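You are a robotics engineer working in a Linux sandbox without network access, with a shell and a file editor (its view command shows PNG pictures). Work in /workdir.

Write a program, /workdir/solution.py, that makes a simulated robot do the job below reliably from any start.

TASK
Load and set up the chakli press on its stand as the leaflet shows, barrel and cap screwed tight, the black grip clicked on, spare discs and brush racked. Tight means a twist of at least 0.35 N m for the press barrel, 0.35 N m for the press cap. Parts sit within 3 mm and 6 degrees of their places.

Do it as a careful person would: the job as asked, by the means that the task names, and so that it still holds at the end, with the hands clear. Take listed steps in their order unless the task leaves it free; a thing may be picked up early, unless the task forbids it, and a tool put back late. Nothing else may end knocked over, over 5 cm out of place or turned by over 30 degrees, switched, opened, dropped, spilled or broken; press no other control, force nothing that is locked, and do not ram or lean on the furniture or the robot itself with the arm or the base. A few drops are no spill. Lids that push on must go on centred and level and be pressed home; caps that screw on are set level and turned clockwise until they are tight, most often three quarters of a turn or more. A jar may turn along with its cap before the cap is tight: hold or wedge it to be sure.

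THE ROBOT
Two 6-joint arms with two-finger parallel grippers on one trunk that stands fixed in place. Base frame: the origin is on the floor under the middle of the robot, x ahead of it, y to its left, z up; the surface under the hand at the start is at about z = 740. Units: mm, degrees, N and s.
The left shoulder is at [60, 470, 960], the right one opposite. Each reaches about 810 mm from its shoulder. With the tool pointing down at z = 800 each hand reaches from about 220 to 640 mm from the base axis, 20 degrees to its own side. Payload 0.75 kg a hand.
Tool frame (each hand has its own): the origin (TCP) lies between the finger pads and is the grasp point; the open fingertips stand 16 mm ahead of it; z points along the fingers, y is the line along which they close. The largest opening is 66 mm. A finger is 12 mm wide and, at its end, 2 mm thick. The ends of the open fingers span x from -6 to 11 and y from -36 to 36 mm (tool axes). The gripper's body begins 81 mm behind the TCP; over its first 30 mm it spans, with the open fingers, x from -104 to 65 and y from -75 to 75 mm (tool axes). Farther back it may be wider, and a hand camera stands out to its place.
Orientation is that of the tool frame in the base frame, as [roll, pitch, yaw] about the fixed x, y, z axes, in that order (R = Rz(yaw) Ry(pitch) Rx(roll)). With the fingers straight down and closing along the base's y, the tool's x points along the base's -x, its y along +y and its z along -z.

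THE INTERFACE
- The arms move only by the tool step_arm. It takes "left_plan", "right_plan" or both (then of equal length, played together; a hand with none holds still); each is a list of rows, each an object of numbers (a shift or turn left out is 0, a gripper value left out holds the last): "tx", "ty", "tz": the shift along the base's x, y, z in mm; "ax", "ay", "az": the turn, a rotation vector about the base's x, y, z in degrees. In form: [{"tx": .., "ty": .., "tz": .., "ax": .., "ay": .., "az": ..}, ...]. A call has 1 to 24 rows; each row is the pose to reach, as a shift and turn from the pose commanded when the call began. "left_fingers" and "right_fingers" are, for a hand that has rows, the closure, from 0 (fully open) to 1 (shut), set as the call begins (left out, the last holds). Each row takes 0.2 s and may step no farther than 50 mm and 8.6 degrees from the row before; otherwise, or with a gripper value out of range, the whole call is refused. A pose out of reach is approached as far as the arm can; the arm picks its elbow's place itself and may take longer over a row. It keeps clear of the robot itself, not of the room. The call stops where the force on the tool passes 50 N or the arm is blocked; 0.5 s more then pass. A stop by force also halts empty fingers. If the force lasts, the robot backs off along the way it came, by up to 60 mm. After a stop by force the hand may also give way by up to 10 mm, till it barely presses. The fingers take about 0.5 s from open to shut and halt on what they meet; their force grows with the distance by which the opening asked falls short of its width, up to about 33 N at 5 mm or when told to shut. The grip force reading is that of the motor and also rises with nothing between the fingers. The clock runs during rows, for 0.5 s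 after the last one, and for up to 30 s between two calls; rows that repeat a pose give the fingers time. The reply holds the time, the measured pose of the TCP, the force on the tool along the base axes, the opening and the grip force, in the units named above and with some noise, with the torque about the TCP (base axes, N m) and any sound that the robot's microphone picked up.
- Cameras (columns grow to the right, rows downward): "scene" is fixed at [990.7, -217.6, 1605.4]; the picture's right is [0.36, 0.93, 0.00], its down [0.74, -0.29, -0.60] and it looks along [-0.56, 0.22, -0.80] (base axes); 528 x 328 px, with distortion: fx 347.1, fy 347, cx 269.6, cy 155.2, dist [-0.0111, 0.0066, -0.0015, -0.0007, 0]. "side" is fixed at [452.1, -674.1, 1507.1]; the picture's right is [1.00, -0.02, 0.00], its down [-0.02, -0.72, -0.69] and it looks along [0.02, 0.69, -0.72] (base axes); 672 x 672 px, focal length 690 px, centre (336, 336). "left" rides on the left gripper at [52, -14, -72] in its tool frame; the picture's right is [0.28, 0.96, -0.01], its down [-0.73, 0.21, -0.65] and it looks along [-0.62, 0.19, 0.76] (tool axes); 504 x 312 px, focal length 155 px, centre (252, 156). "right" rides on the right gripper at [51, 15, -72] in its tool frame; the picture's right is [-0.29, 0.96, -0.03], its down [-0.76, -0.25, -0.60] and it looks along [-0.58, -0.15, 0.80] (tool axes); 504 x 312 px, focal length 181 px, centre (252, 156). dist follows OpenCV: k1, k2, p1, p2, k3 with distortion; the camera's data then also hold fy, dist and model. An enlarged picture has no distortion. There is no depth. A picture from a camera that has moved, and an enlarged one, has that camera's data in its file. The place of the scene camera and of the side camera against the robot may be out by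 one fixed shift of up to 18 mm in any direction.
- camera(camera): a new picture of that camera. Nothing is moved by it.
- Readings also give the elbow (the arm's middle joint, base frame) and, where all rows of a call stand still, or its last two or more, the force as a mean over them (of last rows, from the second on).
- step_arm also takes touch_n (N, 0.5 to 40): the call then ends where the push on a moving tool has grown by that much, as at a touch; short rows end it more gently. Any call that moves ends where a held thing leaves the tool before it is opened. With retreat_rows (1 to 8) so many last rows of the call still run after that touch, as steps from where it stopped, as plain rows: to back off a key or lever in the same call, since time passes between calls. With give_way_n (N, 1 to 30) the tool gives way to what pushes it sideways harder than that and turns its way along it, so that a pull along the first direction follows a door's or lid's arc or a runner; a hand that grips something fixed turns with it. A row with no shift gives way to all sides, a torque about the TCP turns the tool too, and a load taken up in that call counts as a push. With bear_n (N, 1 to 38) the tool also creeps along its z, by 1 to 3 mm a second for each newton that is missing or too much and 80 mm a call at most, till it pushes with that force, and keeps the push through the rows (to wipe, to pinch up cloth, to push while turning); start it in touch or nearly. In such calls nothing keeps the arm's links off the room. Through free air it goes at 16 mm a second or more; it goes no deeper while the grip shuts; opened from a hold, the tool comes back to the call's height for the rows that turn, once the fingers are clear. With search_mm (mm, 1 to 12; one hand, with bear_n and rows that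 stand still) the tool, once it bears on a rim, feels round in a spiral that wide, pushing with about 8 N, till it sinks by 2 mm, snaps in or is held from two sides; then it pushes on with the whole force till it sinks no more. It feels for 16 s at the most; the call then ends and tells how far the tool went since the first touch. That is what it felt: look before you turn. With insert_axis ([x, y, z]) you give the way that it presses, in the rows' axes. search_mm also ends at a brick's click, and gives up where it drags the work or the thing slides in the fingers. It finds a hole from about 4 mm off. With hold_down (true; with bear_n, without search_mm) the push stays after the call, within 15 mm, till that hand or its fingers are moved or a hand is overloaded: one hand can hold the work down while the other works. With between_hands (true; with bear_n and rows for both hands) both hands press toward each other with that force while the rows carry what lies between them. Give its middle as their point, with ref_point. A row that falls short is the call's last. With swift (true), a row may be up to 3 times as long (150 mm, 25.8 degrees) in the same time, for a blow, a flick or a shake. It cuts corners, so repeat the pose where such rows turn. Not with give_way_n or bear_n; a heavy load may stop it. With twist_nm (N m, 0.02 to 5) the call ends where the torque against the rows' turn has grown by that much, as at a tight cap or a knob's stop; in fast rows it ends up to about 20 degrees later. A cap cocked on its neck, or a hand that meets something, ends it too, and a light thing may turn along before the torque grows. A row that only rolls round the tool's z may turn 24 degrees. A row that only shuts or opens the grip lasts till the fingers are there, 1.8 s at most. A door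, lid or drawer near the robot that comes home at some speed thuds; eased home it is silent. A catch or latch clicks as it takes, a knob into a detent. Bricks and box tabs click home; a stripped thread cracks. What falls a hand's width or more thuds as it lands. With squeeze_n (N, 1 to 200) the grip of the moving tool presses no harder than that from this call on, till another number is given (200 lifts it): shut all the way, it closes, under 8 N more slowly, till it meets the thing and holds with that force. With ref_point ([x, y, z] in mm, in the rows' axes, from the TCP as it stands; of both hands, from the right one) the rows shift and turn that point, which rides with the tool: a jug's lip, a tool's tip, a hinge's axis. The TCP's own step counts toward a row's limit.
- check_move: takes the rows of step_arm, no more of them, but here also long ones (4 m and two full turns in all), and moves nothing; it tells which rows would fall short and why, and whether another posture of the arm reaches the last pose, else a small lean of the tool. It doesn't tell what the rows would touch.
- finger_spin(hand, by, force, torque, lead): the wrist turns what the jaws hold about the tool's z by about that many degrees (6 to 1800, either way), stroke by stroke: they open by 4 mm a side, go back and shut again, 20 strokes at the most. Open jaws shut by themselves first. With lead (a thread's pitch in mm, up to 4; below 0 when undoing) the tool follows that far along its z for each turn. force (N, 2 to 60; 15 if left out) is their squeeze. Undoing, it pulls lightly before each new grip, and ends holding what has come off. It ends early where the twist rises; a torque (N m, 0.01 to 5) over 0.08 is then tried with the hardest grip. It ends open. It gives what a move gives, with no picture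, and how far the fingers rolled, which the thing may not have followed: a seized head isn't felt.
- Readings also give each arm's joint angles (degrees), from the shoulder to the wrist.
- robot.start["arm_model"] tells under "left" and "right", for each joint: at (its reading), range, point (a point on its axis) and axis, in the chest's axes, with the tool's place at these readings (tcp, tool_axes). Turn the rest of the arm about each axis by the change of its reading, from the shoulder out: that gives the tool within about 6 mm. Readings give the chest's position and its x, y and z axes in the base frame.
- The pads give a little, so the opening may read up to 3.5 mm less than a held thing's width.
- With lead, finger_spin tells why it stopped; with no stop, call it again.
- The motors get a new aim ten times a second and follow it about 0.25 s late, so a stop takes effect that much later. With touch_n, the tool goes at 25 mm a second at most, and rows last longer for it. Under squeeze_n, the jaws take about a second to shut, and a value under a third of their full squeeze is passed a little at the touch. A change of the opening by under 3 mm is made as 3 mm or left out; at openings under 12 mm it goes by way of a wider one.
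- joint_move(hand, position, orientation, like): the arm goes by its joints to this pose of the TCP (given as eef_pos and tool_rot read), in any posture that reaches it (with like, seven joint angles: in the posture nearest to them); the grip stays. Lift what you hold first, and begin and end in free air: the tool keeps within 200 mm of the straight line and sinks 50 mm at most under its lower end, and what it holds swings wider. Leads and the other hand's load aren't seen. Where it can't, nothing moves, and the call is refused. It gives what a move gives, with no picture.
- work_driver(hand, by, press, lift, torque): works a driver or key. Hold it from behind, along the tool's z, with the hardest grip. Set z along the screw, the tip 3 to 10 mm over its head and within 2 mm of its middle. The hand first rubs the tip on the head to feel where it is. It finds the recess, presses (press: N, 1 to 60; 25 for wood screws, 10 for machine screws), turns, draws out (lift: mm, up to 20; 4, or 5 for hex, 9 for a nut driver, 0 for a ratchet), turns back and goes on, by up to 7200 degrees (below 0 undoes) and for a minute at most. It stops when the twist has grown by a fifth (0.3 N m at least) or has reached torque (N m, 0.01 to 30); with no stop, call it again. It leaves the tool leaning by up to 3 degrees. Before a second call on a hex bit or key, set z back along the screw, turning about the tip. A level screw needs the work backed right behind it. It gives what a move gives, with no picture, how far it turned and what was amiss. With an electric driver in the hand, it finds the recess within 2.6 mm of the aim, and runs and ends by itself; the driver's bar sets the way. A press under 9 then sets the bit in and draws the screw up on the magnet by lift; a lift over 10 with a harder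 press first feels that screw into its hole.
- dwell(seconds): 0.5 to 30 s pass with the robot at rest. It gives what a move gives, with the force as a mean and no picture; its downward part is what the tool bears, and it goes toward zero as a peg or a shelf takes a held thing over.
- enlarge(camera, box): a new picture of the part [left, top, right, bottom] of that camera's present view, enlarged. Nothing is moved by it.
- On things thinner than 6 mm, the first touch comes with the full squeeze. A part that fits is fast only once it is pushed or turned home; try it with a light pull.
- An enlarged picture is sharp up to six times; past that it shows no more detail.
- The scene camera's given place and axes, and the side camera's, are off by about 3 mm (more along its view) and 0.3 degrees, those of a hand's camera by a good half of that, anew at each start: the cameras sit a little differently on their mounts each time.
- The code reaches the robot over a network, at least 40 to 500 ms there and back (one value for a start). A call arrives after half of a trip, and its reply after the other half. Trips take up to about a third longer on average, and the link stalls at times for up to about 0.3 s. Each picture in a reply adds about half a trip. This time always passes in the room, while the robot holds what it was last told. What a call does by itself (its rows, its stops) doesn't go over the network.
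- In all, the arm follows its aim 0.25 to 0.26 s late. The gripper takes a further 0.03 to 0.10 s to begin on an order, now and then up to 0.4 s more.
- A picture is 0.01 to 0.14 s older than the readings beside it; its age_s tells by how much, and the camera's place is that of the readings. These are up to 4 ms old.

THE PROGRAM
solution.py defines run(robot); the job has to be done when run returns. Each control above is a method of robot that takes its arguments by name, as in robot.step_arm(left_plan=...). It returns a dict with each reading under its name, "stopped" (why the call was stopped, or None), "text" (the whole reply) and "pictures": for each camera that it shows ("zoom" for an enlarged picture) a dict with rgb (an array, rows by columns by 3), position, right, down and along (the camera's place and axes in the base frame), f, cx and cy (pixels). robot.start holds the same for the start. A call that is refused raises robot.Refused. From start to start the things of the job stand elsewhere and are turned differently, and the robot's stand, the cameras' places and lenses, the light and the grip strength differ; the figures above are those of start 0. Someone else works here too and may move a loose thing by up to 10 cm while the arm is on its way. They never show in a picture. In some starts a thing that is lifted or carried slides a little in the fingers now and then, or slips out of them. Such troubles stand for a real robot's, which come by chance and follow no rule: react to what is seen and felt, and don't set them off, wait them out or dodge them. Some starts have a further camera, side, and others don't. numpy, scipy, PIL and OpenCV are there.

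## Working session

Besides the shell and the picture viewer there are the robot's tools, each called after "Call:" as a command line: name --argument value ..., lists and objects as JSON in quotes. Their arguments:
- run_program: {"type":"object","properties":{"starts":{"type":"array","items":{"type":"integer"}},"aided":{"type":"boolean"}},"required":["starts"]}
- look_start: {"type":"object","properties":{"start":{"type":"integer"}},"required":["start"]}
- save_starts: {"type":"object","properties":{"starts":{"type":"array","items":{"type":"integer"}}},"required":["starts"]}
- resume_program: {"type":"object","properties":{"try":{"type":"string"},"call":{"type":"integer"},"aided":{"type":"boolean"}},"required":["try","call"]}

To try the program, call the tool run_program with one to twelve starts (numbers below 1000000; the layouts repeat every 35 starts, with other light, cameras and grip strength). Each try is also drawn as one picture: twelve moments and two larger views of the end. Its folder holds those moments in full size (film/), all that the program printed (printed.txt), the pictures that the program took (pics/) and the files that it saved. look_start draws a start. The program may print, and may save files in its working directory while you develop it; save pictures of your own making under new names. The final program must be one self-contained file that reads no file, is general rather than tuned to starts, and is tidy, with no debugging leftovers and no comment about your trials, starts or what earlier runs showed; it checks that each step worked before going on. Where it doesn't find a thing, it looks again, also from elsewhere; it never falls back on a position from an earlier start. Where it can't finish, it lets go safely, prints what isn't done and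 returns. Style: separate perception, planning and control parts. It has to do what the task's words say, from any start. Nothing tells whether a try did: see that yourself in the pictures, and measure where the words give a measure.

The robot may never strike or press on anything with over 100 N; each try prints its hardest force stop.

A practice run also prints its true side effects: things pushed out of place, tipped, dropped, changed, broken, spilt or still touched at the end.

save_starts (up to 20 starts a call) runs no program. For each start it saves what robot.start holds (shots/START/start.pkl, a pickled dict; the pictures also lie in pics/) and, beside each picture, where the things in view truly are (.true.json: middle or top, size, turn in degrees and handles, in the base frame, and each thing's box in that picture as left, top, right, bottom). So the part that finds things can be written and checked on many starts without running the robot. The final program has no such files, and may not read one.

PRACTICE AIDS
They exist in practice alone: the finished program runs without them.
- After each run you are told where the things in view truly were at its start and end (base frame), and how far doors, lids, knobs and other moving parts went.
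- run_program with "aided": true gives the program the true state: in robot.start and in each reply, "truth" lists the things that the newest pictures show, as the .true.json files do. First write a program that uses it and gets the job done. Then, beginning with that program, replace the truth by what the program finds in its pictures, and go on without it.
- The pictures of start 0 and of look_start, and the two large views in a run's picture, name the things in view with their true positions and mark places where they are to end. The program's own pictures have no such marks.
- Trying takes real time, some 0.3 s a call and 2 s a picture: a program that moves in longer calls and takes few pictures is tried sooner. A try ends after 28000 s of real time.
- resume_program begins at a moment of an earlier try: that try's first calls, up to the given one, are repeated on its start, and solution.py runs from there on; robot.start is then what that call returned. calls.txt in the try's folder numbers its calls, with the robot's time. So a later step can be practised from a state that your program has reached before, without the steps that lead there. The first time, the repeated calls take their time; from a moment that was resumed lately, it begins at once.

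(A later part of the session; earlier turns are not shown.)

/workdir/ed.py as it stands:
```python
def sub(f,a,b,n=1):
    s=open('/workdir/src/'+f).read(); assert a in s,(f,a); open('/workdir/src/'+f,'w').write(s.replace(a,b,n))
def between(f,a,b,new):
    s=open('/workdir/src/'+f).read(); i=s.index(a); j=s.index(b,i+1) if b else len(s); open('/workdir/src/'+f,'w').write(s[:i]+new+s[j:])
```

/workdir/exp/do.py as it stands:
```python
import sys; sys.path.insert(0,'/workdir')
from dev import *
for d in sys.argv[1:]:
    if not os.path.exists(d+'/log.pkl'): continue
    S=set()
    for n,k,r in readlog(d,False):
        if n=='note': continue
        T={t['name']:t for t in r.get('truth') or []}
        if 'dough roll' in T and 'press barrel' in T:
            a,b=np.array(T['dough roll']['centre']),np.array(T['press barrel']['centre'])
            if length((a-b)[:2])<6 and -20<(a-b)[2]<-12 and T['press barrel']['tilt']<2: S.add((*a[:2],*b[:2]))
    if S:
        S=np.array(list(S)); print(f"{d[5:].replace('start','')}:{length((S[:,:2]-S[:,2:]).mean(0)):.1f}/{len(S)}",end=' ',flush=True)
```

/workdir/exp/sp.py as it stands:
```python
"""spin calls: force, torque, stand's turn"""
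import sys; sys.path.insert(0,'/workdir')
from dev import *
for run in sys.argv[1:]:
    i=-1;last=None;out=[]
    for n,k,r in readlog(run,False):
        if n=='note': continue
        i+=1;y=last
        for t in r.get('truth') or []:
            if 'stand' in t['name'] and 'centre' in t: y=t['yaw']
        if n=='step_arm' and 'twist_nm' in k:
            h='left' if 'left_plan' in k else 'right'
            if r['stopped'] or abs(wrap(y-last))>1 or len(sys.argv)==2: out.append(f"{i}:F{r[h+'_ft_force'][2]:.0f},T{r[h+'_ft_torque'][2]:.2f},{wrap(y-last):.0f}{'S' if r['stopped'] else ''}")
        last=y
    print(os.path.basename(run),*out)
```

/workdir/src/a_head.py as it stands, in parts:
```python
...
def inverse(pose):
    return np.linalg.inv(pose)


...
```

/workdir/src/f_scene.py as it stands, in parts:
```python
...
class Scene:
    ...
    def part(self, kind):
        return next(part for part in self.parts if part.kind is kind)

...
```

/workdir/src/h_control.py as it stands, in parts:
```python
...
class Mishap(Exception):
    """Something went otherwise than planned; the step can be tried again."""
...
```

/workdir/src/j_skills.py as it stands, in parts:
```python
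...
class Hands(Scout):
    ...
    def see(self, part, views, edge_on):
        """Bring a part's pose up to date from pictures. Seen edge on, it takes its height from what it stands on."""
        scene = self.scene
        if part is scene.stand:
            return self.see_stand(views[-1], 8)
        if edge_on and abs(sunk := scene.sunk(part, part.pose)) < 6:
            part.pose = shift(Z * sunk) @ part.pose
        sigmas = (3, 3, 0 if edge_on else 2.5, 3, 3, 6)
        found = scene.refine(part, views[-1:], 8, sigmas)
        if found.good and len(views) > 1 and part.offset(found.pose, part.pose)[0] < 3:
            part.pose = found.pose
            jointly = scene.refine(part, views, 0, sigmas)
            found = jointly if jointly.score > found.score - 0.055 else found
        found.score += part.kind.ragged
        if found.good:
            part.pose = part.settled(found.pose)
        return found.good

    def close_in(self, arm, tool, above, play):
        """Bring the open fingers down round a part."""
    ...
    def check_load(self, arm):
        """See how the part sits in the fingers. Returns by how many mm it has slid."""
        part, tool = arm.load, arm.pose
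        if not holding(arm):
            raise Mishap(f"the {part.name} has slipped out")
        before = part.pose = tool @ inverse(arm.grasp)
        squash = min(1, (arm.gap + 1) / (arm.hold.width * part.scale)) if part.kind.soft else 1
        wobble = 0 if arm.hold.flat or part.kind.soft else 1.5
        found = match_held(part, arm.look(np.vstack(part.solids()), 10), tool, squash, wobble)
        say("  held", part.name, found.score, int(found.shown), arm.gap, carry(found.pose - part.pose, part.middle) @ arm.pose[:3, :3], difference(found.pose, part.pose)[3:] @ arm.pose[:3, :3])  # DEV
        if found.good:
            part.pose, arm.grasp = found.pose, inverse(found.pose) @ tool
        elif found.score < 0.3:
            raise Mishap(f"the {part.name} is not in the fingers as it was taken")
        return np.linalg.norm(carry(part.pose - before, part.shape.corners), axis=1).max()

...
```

```bash
cd /workdir && cat > e.py <<'E'
from ed import *
sub('j_skills.py','''        squash = min(1, (arm.gap + 1) / (arm.hold.width * part.scale)) if part.kind.soft else 1
''','''        width = arm.hold.width * part.scale
        squash = min(1, (arm.gap + 1) / width) if part.kind.soft else 1
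''')
sub('j_skills.py','''        if found.good:
            part.pose, arm.grasp = found.pose, inverse(found.pose) @ tool
        elif found.score < 0.3:
            raise Mishap(f"the {part.name} is not in the fingers as it was taken")
''','''        if found.score + part.kind.ragged < 0.4 or arm.gap < squash * width - 3:
            raise Mishap(f"the {part.name} is not in the fingers as it was taken")
        if found.good:
            part.pose, arm.grasp = found.pose, inverse(found.pose) @ tool
''')
E
python e.py; ./lg 057_start228 850 | grep -v "see stand" | head -150; python exp/do.py runs/057_*; python exp/sp.py runs/057_*
```

```text
851 see brush 0.31 102 [-0.7 -1.1 5.4] [-0.7 -0.8 -0.0]
859 found brush [589.23 -174.8 803.1] [-0. 0. 1.] 0.6 7.13
863 see brush 0.62 512 [0.7 0.5 -1.8] [-0.2 0.4 -0.0]
863 STEP brush 5.85 right [0. 0. 72.] [-0.5 0. -0.8] False [-38. 47. 65. 33. 55. 105.]
865 see brush 0.31 102 [0.3 -1.4 -4.2] [0.5 -0.6 -0.0]
873 found brush [589.02 -174.8 803.8] [0. 0. 1.] 0.6 7.18
877 see brush 0.62 515 [0.4 0.3 -0.9] [-0.1 0.1 -0.0]
877 STEP brush 5.84 right [0. 0. 72.] [-0.5 0. -0.8] False [-38. 47. 65. 33. 55. 105.]
879 see brush 0.29 102 [0.7 -1.7 -4.3] [-0.5 -0.6 -0.]
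887 found brush [589.1 -175.16 804.3] [0. 0. 1.] 0.6 7.38
891 see brush 0.63 515 [0.5 0.3 -1.0] [-0.1 0.1 -0.0]
891 STEP brush 5.84 right [0. 0. 72.] [-0.5 0. -0.8] False [-38. 47. 65. 33. 55. 105.]
893 see brush 0.32 102 [0.4 -1.4 -4.6] [-0.4 -0.5 -0.0]
901 found brush [589.14 -175.1 803.9] [0. 0. 1.] 0.7 8.06
905 see brush 0.65 512 [0.5 0.3 -1.1] [-0.2 0.2 -0.0]
905 STEP brush 5.85 right [0. 0. 72.] [-0.5 0. -0.8] False [-38. 47. 65. 33. 55. 105.]
907 see brush 0.3 102 [-0.06 -1.5 -0.4] [-0.2 -0.8 0.]
915 found brush [589.21 -174.8 803.3] [0. 0. 1.] 0.6 8.0
919 see brush 0.61 515 [0.7 0.4 -1.7] [-0.1 0.3 -0.0]
919 STEP brush 5.85 right [0. 0. 72.] [-0.5 0. -0.8] False [-38. 47. 65. 33. 55. 105.]
921 see brush 0.28 102 [0.3 -1.7 -1.0] [-0.0 -1.1 0.0]
929 found brush [588.88 -175.0 804.1] [0. 0. 1.] 0.6 7.1
933 see brush 0.63 515 [0.5 0.4 -1.1] [-0.1 0.1 -0.0]
933 STEP brush 5.85 right [0. 0. 72.] [-0.5 0. -0.8] False [-38. 47. 65. 33. 55. 105.]
935 see brush 0.28 102 [0.9 -1.9 -0.8] [-0.4 -1.4 -0.0]
943 found brush [588.94 -175.0 804.4] [0. 0. 1.] 0.6 7.66
947 see brush 0.61 515 [0.4 0.2 -0.9] [-0.1 0.0 -0.0]
947 MISHAP the brush could not be taken
947 STEP brush 5.84 right [0. 0. 72.] [-0.5 0. -0.8] False [-38. 47. 65. 33. 55. 105.]
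949 see brush 0.31 102 [1.6 -2.0 -5.5] [-0.3 -1.1 0.0]
957 found brush [589.35 -174.9 803.4] [-0. 0. 1.] 0.6 7.37
961 see brush 0.63 515 [0.4 0.3 -0.8] [-0.0 0.0 -0.0]
961 STEP brush 5.84 right [0. 0. 72.] [-0.5 0. -0.8] False [-38. 47. 65. 33. 55. 105.]
963 see brush 0.29 102 [-0.4 -0.9 4.9] [-0.1 -0.9 0.0]
971 found brush [588.9 -175.05 804.1] [-0. 0. 1.] 0.6 7.53
975 see brush 0.64 515 [0.4 0.3 -0.9] [-0.1 0.1 -0.0]
975 STEP brush 5.85 right [0. 0. 72.] [-0.5 0. -0.8] False [-38. 47. 65. 33. 55. 105.]
977 see brush 0.28 102 [-0.5 -1.6 5.2] [-1.1 -1. 0.0]
985 found brush [589.26 -174.9 803.6] [0. 0. 1.] 0.6 8.05
989 see brush 0.62 502 [-0.0 -0.1 0.2] [-0.0 0.0 -0.0]
989 STEP brush 5.84 right [0. 0. 72.] [-0.5 0. -0.8] False [-38. 47. 65. 33. 55. 105.]
991 see brush 0.33 102 [0.1 -0.6 5.3] [-0.2 -1.6 0.0]
993 see brush 0.35 100 [0.0 0.0 -1.1] [-0.0 -0.4 0.0]
994 settle [-0.12 0.4 -0.3 0.1 -0.0 -0.2]
996 closed brush gap 13.0 of 14.54 [0.8 -1.0 -0.1 0.0 -0.0 0.1]
1000 held brush 0.43 115 13.0 [21.6 0.1 -2.4] [0.5 22.7 0.2]
1000 MISHAP the brush cannot be set down as it is held
1003 down 2 [4.85 2.1 5.6 0.8 -0.7 -0.0]
1004 down 5 [6.54 1.8 5.0 1.1 -0.7 -0.2]
1005 down 8 [7.56 1.0 4.1 1.0 -0.7 -0.9]
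1010 STEP brush 0.1 left [0. 0. 72.] [0.14 0. -0.9] False [61. 47. 61. -1. 65. 0.]
1016 see brush 0.06 222 [-3.4 7.1 -5.4] [-0.8 0.7 0.0]
1026 found brush [302.64 -27.1 754.1] [0.9 0.2 0.0] 0.7 11.68
1030 see brush 0.7 670 [-0.09 0.2 -0.4] [0.0 -0.0 -0.0]
1030 STEP brush 14.75 left [0. 0. 42.] [1. 0. -0.] [466. 344.1 763.7] [64. 54. 60. -2. 65. 79.]
1036 see brush 0.66 362 [-0.3 -1.2 2.3] [0.7 -2.8 -0.0]
1038 see brush 0.67 365 [0.4 0.2 -1.0] [0.7 -2.9 -0.0]
1038 see brush 0.67 720 [-0.2 -0.1 0.4] [0.0 -0.2 -0.0]
1039 settle [0.57 -0.5 1.1 -0.0 0.1 0.2]
1041 closed brush gap 9.2 of 10.18 [-0.2 0.0 -1.0 0.0 0.1 -0.1]
1045 held brush 0.72 155 9.2 [-0.0 -0.1 -1.9] [0. 1.0 0.2]
1046 down 2 [-0.96 0.7 -1.3 0.2 0.2 0.0]
1050 STEP brush 5.73 left [0. 0. 42.] [-0.8 0. -0.5] False [33. 43. 85. -25. 70. 135.]
1053 see brush 0.74 340 [-0.2 -0.3 -0.1] [-0.8 0. 0.7]
1055 see brush 0.75 340 [0.2 -0.3 0.3] [-0.7 -0.0 -0.0]
1055 see brush 0.75 680 [-0.0 0.0 -0.0] [-0.0 -0. 0.0]
1056 settle [0.18 -0.2 0.4 0.0 -0.1 0.1]
1058 closed brush gap 9.2 of 10.18 [-0.5 -0.0 -1.3 0.0 -0.0 -0.2]
1061 held brush 0.66 197 9.2 [0.4 -0.0 0.6] [0.0 1.9 0.0]
1061 lookout [0. 0. 0.]
1063 settle [-0.14 0.4 -0.2 -0.2 -0.0 0.0]
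1064 rim 0 3 [0.03 1.8 -1.9] [-0.3 -0.1 -0.1]
1065 rim 0 6 [-0.09 1.5 -5.3] [-0.1 0.0 -0.0]
1066 down 2 [-0.46 -0.8 0.3 -0.3 -0.0 0.0]
1077 see brush 0.7 505 [0.37 1.7 0.6] [0.2 0.2 -0.0]
1077 SITS brush [80.43 -52.6 1.0] [-0.0 0.8 1.0] 0.25
1077 SITS brush [80.43 -52.6 1.0] [-0.0 0.8 1.0] 0.25
1078 END mem 252
057_205:0.7/9 057_212:0.8/5 057_224:0.7/4 057_225:1.1/2 057_227:1.9/7 057_228:1.6/6 057_229:1.3/4 057_230:0.6/5 057_231:2.5/2 057_232:0.9/5 057_233:1.4/10 057_234:0.6/6 057_start205 495:F-0,T-0.08,-2S 529:F3,T-0.05,-2S 623:F1,T-0.09,0S 786:F2,T-0.10,-4S
057_start212 483:F4,T-0.07,0S 566:F2,T-0.11,0S 754:F-1,T-0.09,0S
057_start224 479:F2,T0.01,0S 558:F2,T-0.02,0S 729:F1,T0.00,0S
057_start225 474:F-1,T-0.05,0S 511:F-2,T-0.05,0S 540:F1,T-0.05,0S 612:F-0,T-0.07,0S 831:F0,T-0.10,0S
057_start227 490:F-0,T0.03,0S 580:F5,T-0.05,0S 751:F6,T-0.11,0S
057_start228 495:F0,T-0.10,0S 578:F1,T-0.08,0S 740:F1,T-0.11,0S
057_start229 448:F-2,T0.02,0S 529:F2,T0.00,0S 710:F-1,T-0.05,0S
057_start230 459:F-2,T-0.02,0S 542:F-2,T-0.03,0S 730:F4,T-0.09,0S
057_start231 540:F-2,T-0.03,0S 618:F-2,T-0.04,0S 779:F1,T-0.05,0S
057_start232 404:F5,T-0.05,0S 490:F4,T-0.04,0S 680:F3,T-0.11,0S
057_start233 436:F-3,T0.00,0S 538:F-1,T-0.04,0S 743:F6,T-0.10,0S
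057_start234 457:F0,T-0.01,-1S 541:F2,T-0.07,-5S 723:F3,T-0.09,0S
```

```bash
cd /workdir && ./ovs 057_start228 865 991 993 1000; cat src/g_planning.py
```

```text
# ============================================================================ planning

TRUNK = rectangle(0, 195, -700, 700, 880)   # the top of the robot's trunk, with the room that the arms leave round it
ROLLS = (-133, 163)                         # the wrist's roll as a stroke of screwing ends and begins
COST = operator.attrgetter("cost")


def box_points(x0, x1, y0, y1, z0, z1, step=16):
    axes = [np.linspace(a, b, int((b - a) / step) + 2) for a, b in ((x0, x1), (y0, y1), (z0, z1))]
    points = np.stack(np.meshgrid(*axes), axis=-1).reshape(-1, 3)
    return points[((points == [x0, y0, z0]) | (points == [x1, y1, z1])).any(axis=1)]


@functools.lru_cache(maxsize=80)
def hand_points(gap, side):
    """Points all over a hand with its fingers and camera, in the tool's frame."""
    fingers = [(x, sign * (gap / 2 + y), TIP - back) for sign in (1, -1)
               for back in (0, 5, 10, 16, 23, 31, 40, 50, 60, 70, 85)
               for x in np.linspace(max(-0.6 - 0.36 * back, -26), 30 if back > 50 else 9 + 0.21 * back, 2 + back // 20)
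               for y in (0.09 * back, min(1 + 0.44 * back, 29))]
    return np.vstack([fingers, box_points(-39, 39, -79, 79, -108, -77), box_points(-108, -46, -26, 26, -150, -85),
                      box_points(34, 69, -11 * side - 20, -11 * side + 20, -95, -56),
                      box_points(-50, 50, -50, 50, -245, -108, 25)])


class Relief:
    """The height of all that stands on the table, on a grid, spread sideways by each of some margins."""

    CELL, CORNER, SIZE = 2.0, np.array([60.0, -800.0]), (440, 800)
    MARGINS = (2, 6, 16)

    def __init__(self, scene, *without, more=()):
        self.heights = np.full(self.SIZE, scene.table, np.float32)
        solids = [TRUNK, *scene.boards, *scene.holders, *more]
        solids += [solid for part in scene.known(*without) for solid in part.solids()]
        for corners in sorted(solids, key=lambda corners: corners[:, 2].max()):
            outline = cv2.convexHull(np.stack(self.cells(corners)[::-1], axis=1))
            cv2.fillConvexPoly(self.heights, outline, float(corners[:, 2].max()))
        self.spread = [cv2.dilate(self.heights, self.disk(margin)) for margin in self.MARGINS]
        if scene.boards:
            self.spread[1:] = np.maximum(self.spread[1:], self.leaflet(scene))

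    def cells(self, points):
        cells = ((points[..., :2] - self.CORNER) / self.CELL + 0.5).astype(np.int32)
        return cells[..., 0].clip(0, self.SIZE[0] - 1), cells[..., 1].clip(0, self.SIZE[1] - 1)

    def disk(self, radius):
        return cv2.getStructuringElement(cv2.MORPH_ELLIPSE, (2 * round(radius / self.CELL) + 1,) * 2)

    def leaflet(self, scene):
        """A slope that covers the leaflet, which leans back behind the boards."""
        x, y = np.indices(self.SIZE, np.float32) * self.CELL + self.CORNER[:, None, None]
        foot = np.mean([board[:, 0].max() for board in scene.boards]) + 20
        between = np.abs(y - np.vstack(scene.boards)[:, 1].mean()) < 280
        return scene.table + np.clip(x - foot, 0, 260) * between

    def overlap(self, points, margin):
        """How far each set of points has to rise to be clear of the relief with that margin (an index)."""
        return (self.spread[margin][self.cells(points)] - points[..., 2]).max(axis=-1)

    def crowding(self, points):
        """A cost for each set of points that comes near the relief; endless where it cuts in."""
        tight, near, wide = (self.overlap(points, margin) for margin in range(3))
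        return np.where(tight > 0.5, np.inf, np.clip(near + 2, 0, 5) * 0.5 + np.clip(wide + 4, 0, 15) * 0.06)

    def level_spots(self, spots, footprint):
        """Those spots round which the surface is bare and level, over a footprint and a little farther."""
        cells = self.cells(spots[:, None] + footprint)
        high, low = (spread(self.heights, self.disk(10))[cells] for spread in (cv2.dilate, cv2.erode))
        return spots[(high.max(axis=1) - low.min(axis=1) < 0.5) & (np.abs(high[:, 0] - spots[:, 2]) < 2.9)]


def opening(hold, scale):
    return min(WIDEST, hold.width * scale + (-16 if hold.inside else 12 if hold.flat else 20))


@dataclass
class Move:
    """One pick and place. `grasp` is the tool's pose in the part's frame; a `stopover` is a place on the way."""
    cost: float
    part: Part = None
    arm: object = None
    hold: Hold = None
    grasp: np.ndarray = None
    stopover: np.ndarray = None


class Planner:
    """Chooses arms, holds, stopovers and ways through the air."""

    def __init__(self, scene, arms):
        self.scene, self.arms = scene, arms

    @staticmethod
    def tool_costs(arm, tools, gap, relief):
        """What it costs an arm to bring its tool down to each of these poses."""
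        chain = arm.chain
        above = chain.within_reach(shift(Z * 30) @ tools, 5)
        costs = (chain.strain(chain.solve(tools)) + chain.strain(chain.solve(above))) / 2
        costs += (np.degrees(np.arccos(np.clip(-tools[..., 2, 2], -1, 1))) / 45) ** 2
        costs += np.where(np.abs(tools[..., 2, 1]) > 0.52, np.inf, 0)
        able = np.isfinite(costs)
        if relief is not None and able.any():
            costs[able] += relief.crowding(carry_all(tools[able], hand_points(round(gap), arm.side)))
        return costs

    def hold_costs(self, part, pose, relief):
        """The costs of having a part at a pose, by arm, hold and symmetry of the part."""
        def costs(arm, hold):
            lever = length((pose[:3, :3] @ (hold.spot * part.scale - part.middle))[:2])
            tools = pose @ part.symmetries @ hold.tool(part.scale)
            return self.tool_costs(arm, tools, opening(hold, part.scale), relief) + hold.cost / 2 + (lever / 25) ** 4

        return np.array([[costs(arm, hold) for hold in part.kind.holds] for arm in self.arms])

    @staticmethod
    def blindness(part, pose):
        """A cost, by hold and symmetry, for a hand that leans so far onto its camera that it judges the seat badly."""
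        rises = np.array([(pose @ part.symmetries @ hold.tool(part.scale))[:, 2, 0] for hold in part.kind.holds])
        return (np.minimum(rises, 0) / (0.45 if part.kind is WING else 0.7)) ** 8

    def best_move(self, part, picks, places, stopover=None):
        costs = picks + places.min(axis=-1, keepdims=True)
        arm, hold, symmetry = np.unravel_index(costs.argmin(), costs.shape)
        hold = part.kind.holds[hold]
        return Move(costs.min(), part, self.arms[arm], hold, part.symmetries[symmetry] @ hold.tool(part.scale), stopover)

    def move(self, part, goal):
        """The next move that brings a part to a pose: straight there, to a stopover, or that of a part in its way."""
        relief = Relief(self.scene, part)
        picks, places = (self.hold_costs(part, pose, relief) for pose in (part.pose, goal))
        if not np.isfinite(picks.min()):
            picks = self.hold_costs(part, shift(Z * 3) @ part.pose, relief)     # it may have been seen too low
        if not np.isfinite(picks.min()):
            return self.unblocking(part)
        places += self.blindness(part, goal)

        def by_way_of(stopover, obstacles):
            move = self.best_move(part, picks, self.hold_costs(part, shift(Z * 3) @ stopover, obstacles), stopover)
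            if np.isfinite(move.cost):
                may_roll = part.kind is not DISC and stopover[2, 2] < 0.7
                move.cost += self.best_move(part, self.hold_costs(part, stopover, obstacles), places).cost + 3 + 2 * may_roll
            return move

        best = self.best_move(part, picks, places)
        if best.cost > 6:
            for hope in sorted((by_way_of(stopover, None) for stopover in self.stopovers(part, relief)), key=COST):
                if hope.cost < best.cost - 1:
                    best = min(best, by_way_of(hope.stopover, relief), key=COST)
        return best

    def unblocking(self, part):
        """The move that takes away a loose part which keeps the hands from another."""
        loose = [other for other in self.scene.neighbours(part, self.scene.stand) if not other.mounted]
        loose.sort(key=lambda other: length(other.centre - part.centre))
        for count, other in enumerate(loose, 1):
            if np.isfinite(self.hold_costs(part, part.pose, Relief(self.scene, part, *loose[:count])).min()):
                return self.clearing(other, [polygon(130, self.scene.table + 2, centre=part.centre), *other.solids()])
        return Move(np.inf, part)

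    def clearing(self, part, taken):
        """The move that takes a part to a free place, where some more solids count as taken."""
        picks = self.hold_costs(part, part.pose, Relief(self.scene, part))
        later = Relief(self.scene, part, more=taken)
        return min([Move(np.inf, part)] + [self.best_move(part, picks, self.hold_costs(part, stopover, later), stopover)
                                           for stopover in self.stopovers(part, later)], key=COST)

    def shifting(self, part, way):
        """The move that takes a part so as to shift it without turning it."""
        relief = Relief(self.scene, part)
        costs = sum(self.hold_costs(part, pose, relief) for pose in (part.pose, shift(way) @ part.pose))
        return self.best_move(part, costs, np.zeros(1))

    def stroke(self, part, holds):
        """The move that takes a part on its thread so as to turn it far, and by how many degrees it can."""
        options = [(Move(np.inf, part), 0)]
        for arm in self.arms:
            for hold in holds:
                grasps = part.symmetries[::-1] @ hold.tool(part.scale)
                postures = arm.chain.solve(part.pose @ grasps)
                able = np.isfinite(arm.chain.strain(postures)) & (ROLLS[0] < postures[:, 5]) & (postures[:, 5] < ROLLS[1])
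                angles = [10 * (np.roll(able, -i).argmin() - 1) for i in range(len(able))]
                cost = length(part.centre - arm.chain.shoulder) + 5 * angle_between(hold.toward, -Z) - max(angles)
                if max(angles) > 30:
                    options.append((Move(cost, part, arm, hold, grasps[np.argmax(angles)]), max(angles)))
        return min(options, key=lambda option: option[0].cost)

    def easiest(self, part, holds):
        """The move that takes a part on the press by one of some holds, with the least strain for the arm."""
        return min((Move(hold.cost + arm.chain.strain(arm.chain.solve(part.pose @ grasp)), part, arm, hold, grasp)
                    for arm in self.arms for hold in holds for grasp in part.symmetries @ hold.tool(part.scale)
                    if (part.pose @ grasp)[2, 2] < 0), key=COST)

    def best_alike(self, arm, goal, relief=None):
        """Of the turns that leave a held part the same, the one that suits the hand best at a goal."""
        tools = goal @ arm.load.symmetries @ arm.grasp
        gap, relief = opening(arm.hold, arm.load.scale), relief or Relief(self.scene, arm.load)
        costs = np.min([self.tool_costs(arm, shift(Z * up) @ tools, gap, relief) + up for up in (0, 4)], axis=0)
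        costs += np.abs(arm.chain.solve(tools) - arm.q).max(axis=-1) / 300
        return arm.load.symmetries[costs.argmin()] if np.isfinite(costs.min()) else None

    def free_places(self, part, rests, relief):
        """For each pose of rest, places on the table and the boards that have room for a part, the handiest first."""
        scene = self.scene
        spots = scene.ground(grid(250, 580, -420, 420, 12)).reshape(-1, 3)
        spots = spots[spots[:, 2] < scene.table + BOARD_HEIGHT + 1]
        spots = spots[np.argsort(np.abs(spots[:, 1]) + 0.5 * spots[:, 0])]
        for rest in rests:
            outline = carry(rest, part.shape.corners) * [1, 1, 0]
            outline = outline[ConvexHull(outline[:, :2]).vertices]
            footprint = np.vstack([outline, outline / 2, (outline + np.roll(outline, 1, axis=0)) / 2])
            inland = carry(inverse(scene.edge), spots[:, None] + outline)[..., 0].min(axis=1) > 35
            chosen = []
            for spot in relief.level_spots(spots[inland], footprint):
                if len(chosen) < 12 and all(length(spot - other) > 55 for other in chosen):
                    chosen.append(spot)
                    yield shift(spot) @ rest

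    def stopovers(self, part, relief):
        """Free places where a part can be stood, or laid again if it lies: for a spare disc, the empty slots."""
        scene = self.scene
        if part.kind is DISC:
            seats = [scene.stand.pose @ disc_seat(slot, scene.scale) for slot in SLOTS]
            return [seat for seat in seats
                    if all(length(other.centre - carry(seat, part.middle)) > 10 for other in scene.known())]
        upright = (part.pose @ part.symmetries)[:, 2, 2].max() > 0.7
        tilts = {tilt for tilt, _ in part.kind.rests if not (tilt and upright)}
        return list(self.free_places(part, [rest for tilt in tilts for rest in part.ways_to_lie(tilt, step=45)], relief))

    def resting_place(self, arm):
        """A free place for a held part, in the pose of rest that the hand can give it with the least tilting."""
        part = arm.load
        relief = Relief(self.scene, part)
        now = angle_between(part.pose[:3, 2], Z)
        for tilt in [*sorted({tilt for tilt, _ in part.kind.rests}, key=lambda tilt: abs(tilt - now)), now, now + 25]:
            places = self.free_places(part, [turn(Z * yaw) @ part.resting(tilt) for yaw in range(0, 360, 30)], relief)
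            for place in sorted(places, key=lambda place: length(place[:3, 3] - arm.pose[:3, 3])):
                if self.best_alike(arm, place, relief) is not None:
                    return place
        return None

    def brace(self, rod, crown):
        """For the click: an arm and its pose to pinch the rod from the side, the other and its pose on the crown."""
        relief = Relief(self.scene, *(self.scene.part(kind) for kind in (PLUNGER, CAP, GRIP)))
        pitches, ways = np.meshgrid([10, 15, 20, 26], np.arange(0, 360, 6))
        pinches = np.array([shift(rod + Z * (3 - 0.2 * (pitch - 10))) @ turn(Z * way) @ turn(X * 180)
                            @ turn(Y * (90 - pitch)) @ shift([0.55, 0, 7 - TIP])
                            for pitch, way in zip(pitches.flat, ways.flat)])
        presses = np.array([shift(crown) @ turn(Z * way) @ turn(X * lean) @ DOWN @ shift([-4.25, 0, -TIP])
                            for way in ways[:, 0] for lean in range(-30, 31, 6)])
        options = []
        for holder, presser in (self.arms, self.arms[::-1]):
            holding = sum(self.tool_costs(holder, pinches @ shift(-Z * back), WIDEST, relief) for back in (0, 60))
            pinch = pinches[(holding := holding + pitches.ravel() / 4).argmin()]
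            pressing = self.tool_costs(presser, presses, 0, relief) + 8 * np.abs(presses[:, 2, 1])
            pressing += (2 * presses[:, :2, 0] + 6 * presses[:, :2, 2]) @ pinch[:2, 2]
            options.append((holding.min() + pressing.min(), holder, pinch, presser, presses[pressing.argmin()]))
        return min(options, key=lambda option: option[0])

    def shown(self, arm, tool, part, shape):
        """How many samples of a part's edges a hand's camera sees from a pose of the tool."""
        lens = arm.seat(copy.copy(arm.lens), tool)
        back = inverse(lens.pose)
        others = [(other.shape, back @ other.pose, 0.3) for other in self.scene.neighbours(part, arm.load)]
        return len(Contour(lens, shape, back @ part.pose, others))

    def vantages(self, arm, part, afresh):
        """The cost of seeing a part closely from two sides, and the poses for it: `afresh`, far from the present one."""
        ways = np.arange(0, 360, 20)
        distances, leans = np.array([(175, 14), (215, 14), (270, 14), (190, 26), (190, 2), (230, -6)]).T
        poses = np.array([[shift(part.centre) @ turn(Z * way) @ turn(-Y * lean) @ DOWN
                           @ shift(-arm.mount[:3, 3] - SIGHT * far) for far, lean in zip(distances, leans)] for way in ways])
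        relief, sparse = Relief(self.scene), part.shape.thinned(100)
        costs = sum(self.tool_costs(arm, shift(-Z * lower) @ poses, arm.gap, relief) for lower in (0, 20))
        costs += distances / 25 + np.abs(leans - 14) / 5
        costs += np.abs(arm.chain.solve(poses) - arm.q).max(axis=-1) / (-40 if afresh else 150)
        able = np.isfinite(costs)
        costs[able] += [max(0, 22 - self.shown(arm, tool, part, sparse)) for tool in poses[able]]
        poses, costs = poses[np.arange(len(ways)), costs.argmin(axis=1)], costs.min(axis=1).clip(0, 100)
        pairs = np.add.outer(costs * 1.01, costs) + np.maximum(120 - np.abs(wrap(np.subtract.outer(ways, ways))), 0) / 8
        return pairs.min(), [poses[i] for i in np.unravel_index(pairs.argmin(), pairs.shape) if costs[i] < 100]

    def lookout(self, arm, parts):
        """A pose near its own from which a hand sees enough of some parts, past what it holds."""
        def cost(tool):
            lack = sum(max(0.0, 1 - self.shown(arm, tool, part, part.shape) / (100 if part.kind is STAND else 50))
                       for part in parts)
            away = length((tool - here)[:3, 3])
            return lack + away / 400 + (arm.chain.strain(arm.chain.solve(tool)) / 40 if away else 0)

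        here = arm.pose
        others = np.array([shift(aside) @ here for aside in np.r_[polygon(40, 15, 8), polygon(75, 25, 8)]])
        others[:, 2, 3] += np.maximum(self.lifts(arm, others), 0)
        return min([here, *others], key=cost)

    def stand_cost(self, pose):
        """How badly the stand stands for the work: one hand must come straight over the press, the other near it."""
        def distances(point):
            return [length((carry(pose, point * self.scene.scale) - arm.chain.shoulder)[:2]) for arm in self.arms]
        near, far = sorted(distances(POCKET))
        cost = (max(near - 525, 0) / 12) ** 2 + (max(far - 570, 0) / 35) ** 2
        for part, slot in zip(self.scene.parts, SLOTS):
            cost += (max(distances(slot)[int(part.centre[1] * self.arms[0].side < 0)] - 570, 0) / 80) ** 2
            cost += (max(TRUNK[:, 0].max() + 95 - carry(pose, slot * self.scene.scale)[0], 0) / 6) ** 2
        return cost

    def stand_shift(self):
        """The best shift of the stand along the table, and the loose parts that have to make way for it."""
        scene = self.scene
        loose = [part for part in scene.known(scene.stand) if not part.mounted]
        x, y = STAND_HALF * scene.scale
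        rim = carry(scene.stand.pose, box_points(-x, x, -y, y, 0, 0, 10))
        relief = Relief(scene, *scene.known())
        room = cv2.distanceTransform((relief.heights < scene.table + 1).astype(np.uint8), cv2.DIST_L2, 5) * relief.CELL
        options = [(self.stand_cost(scene.stand.pose) - 2, np.zeros(3), [])]
        for move in grid(-260, 20, -140, 140, 10).reshape(-1, 3):
            way = rim + np.linspace(0, 1, 12)[:, None, None] * move
            gaps = room[relief.cells(way)].min(axis=1)
            if gaps.min() < min(gaps[0] - 1, 10) or carry(inverse(scene.edge), way[-1])[:, 0].min() < 12:
                continue
            swept = Hull(way[0] + Z * 200, way[-1] + Z * 200, way[0] - Z * 50, way[-1] - Z * 50)
            blockers = [part for part in loose if swept.distance(np.vstack(part.solids())).min() < 5]
            cost = self.stand_cost(shift(move) @ scene.stand.pose) + length(move) / 70 + 4 * len(blockers)
            options.append((cost + 12 / (gaps[-1] + 1), move, blockers))
        _, move, blockers = min(options, key=lambda option: option[0])
        later = Relief(scene, *scene.known(), more=self.room_for_press(move))
        return move, blockers + [part for part in loose
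                                 if self.hold_costs(part, part.pose, later).min() > 9 > self.hold_costs(part, part.pose, relief).min()]

    def room_for_press(self, move):
        """What the stand sweeps in a shift, and what stands on it there in the end."""
        stand, (x, y, _) = self.scene.stand, POCKET
        solids = [rectangle(-72, 72, 22, 70, 32), polygon(31, 160, 12, centre=POCKET),
                  rectangle(x - 62, x + 62, y - 9, y + 9, 78)]
        top = stand.solids()[0]
        return [np.r_[top, top + move], *(carry(stand.pose, solid * stand.scale) + move for solid in solids)]

    def lifts(self, arm, tools):
        """How far a hand and its load have to rise from each of these poses to pass well clear of everything."""
        points = hand_points(round(arm.gap), arm.side)
        if arm.load:
            points = np.r_[points, carry(inverse(arm.grasp), arm.load.shape.thinned(150).creases[:, :3])]
        return Relief(self.scene, arm.load).overlap(carry_all(tools, points), 2) + (24 if arm.load else 14)

    def route(self, arm, goal):
        """Postures that lead an arm up as far as needed, and those that lead it across by the joints and down to a pose."""
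        chain = arm.chain
        ends = np.array([arm.q, chain.solve(goal)])
        postures = np.linspace(*ends, int(np.abs(np.diff(ends, axis=0) / [1.5, 2, 2, 4, 3, 6]).max()) + 2)
        poses = chain.pose(postures)
        lifts = self.lifts(arm, poses)
        if not arm.load:
            from_ends = np.linalg.norm(poses[:, None, :2, 3] - poses[[0, -1], :2, 3], axis=-1).min(axis=1)
            lifts = np.maximum(lifts, self.scene.table + np.minimum(60 + 2 * from_ends, 135) - poses[:, 2, 3])
        apart = np.abs(np.subtract.outer(*[np.arange(len(lifts))] * 2))
        poses[:, 2, 3] += np.maximum((lifts - 6 * np.maximum(apart - 2, 0)).max(axis=1), 0)
        lifted = chain.solve(chain.within_reach(poses, 22))
        lifted = np.clip(postures + wrap(lifted - postures), chain.low + 3, chain.high - 3)
        return straight(chain, arm.pose, poses[0]), np.vstack([lifted, straight(chain, poses[-1], goal)])


def disc_seat(slot, scale):
    return shift((slot + Z * 9) * scale) @ turn(Y * 90) @ shift(-Z * 1.2 * scale)


DOWN = turn(Y * 180)
SIGHT = turn(-Y * 13)[:3, 2]    # in the tool's frame, the middle of the hand camera's free view


def viewpoint(arm, point, distance, yaw=0.0, lean=0.0, bank=0.0):
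    """A pose of the tool from which its camera sees a point; it leans outward as far as the arm's reach asks."""
    outward = turn(Z * heading(point - arm.chain.shoulder)) @ turn(X * bank)
    poses = np.array([shift(point) @ outward @ turn(-Y * (lean + more)) @ turn(Z * yaw) @ DOWN
                      @ shift(-arm.mount[:3, 3] - SIGHT * distance) for more in range(-15, 70, 3)])
    costs = arm.chain.strain(arm.chain.solve(poses)) + np.abs(np.arange(-15, 70, 3)) / 6
    return poses[costs.argmin()] if np.isfinite(costs.min()) else None


def parking(arm):
    outward = turn(Z * 20 * arm.side)
    return shift(arm.chain.shoulder + carry(outward, [300, 0, 40])) @ outward @ DOWN


def backed_off(arm, tool, distance):
    """A pose of the tool drawn back from another, between straight up and straight back."""
    return arm.chain.within_reach(shift(unit(0.5 * Z - tool[:3, 2]) * distance) @ tool, 24)
```

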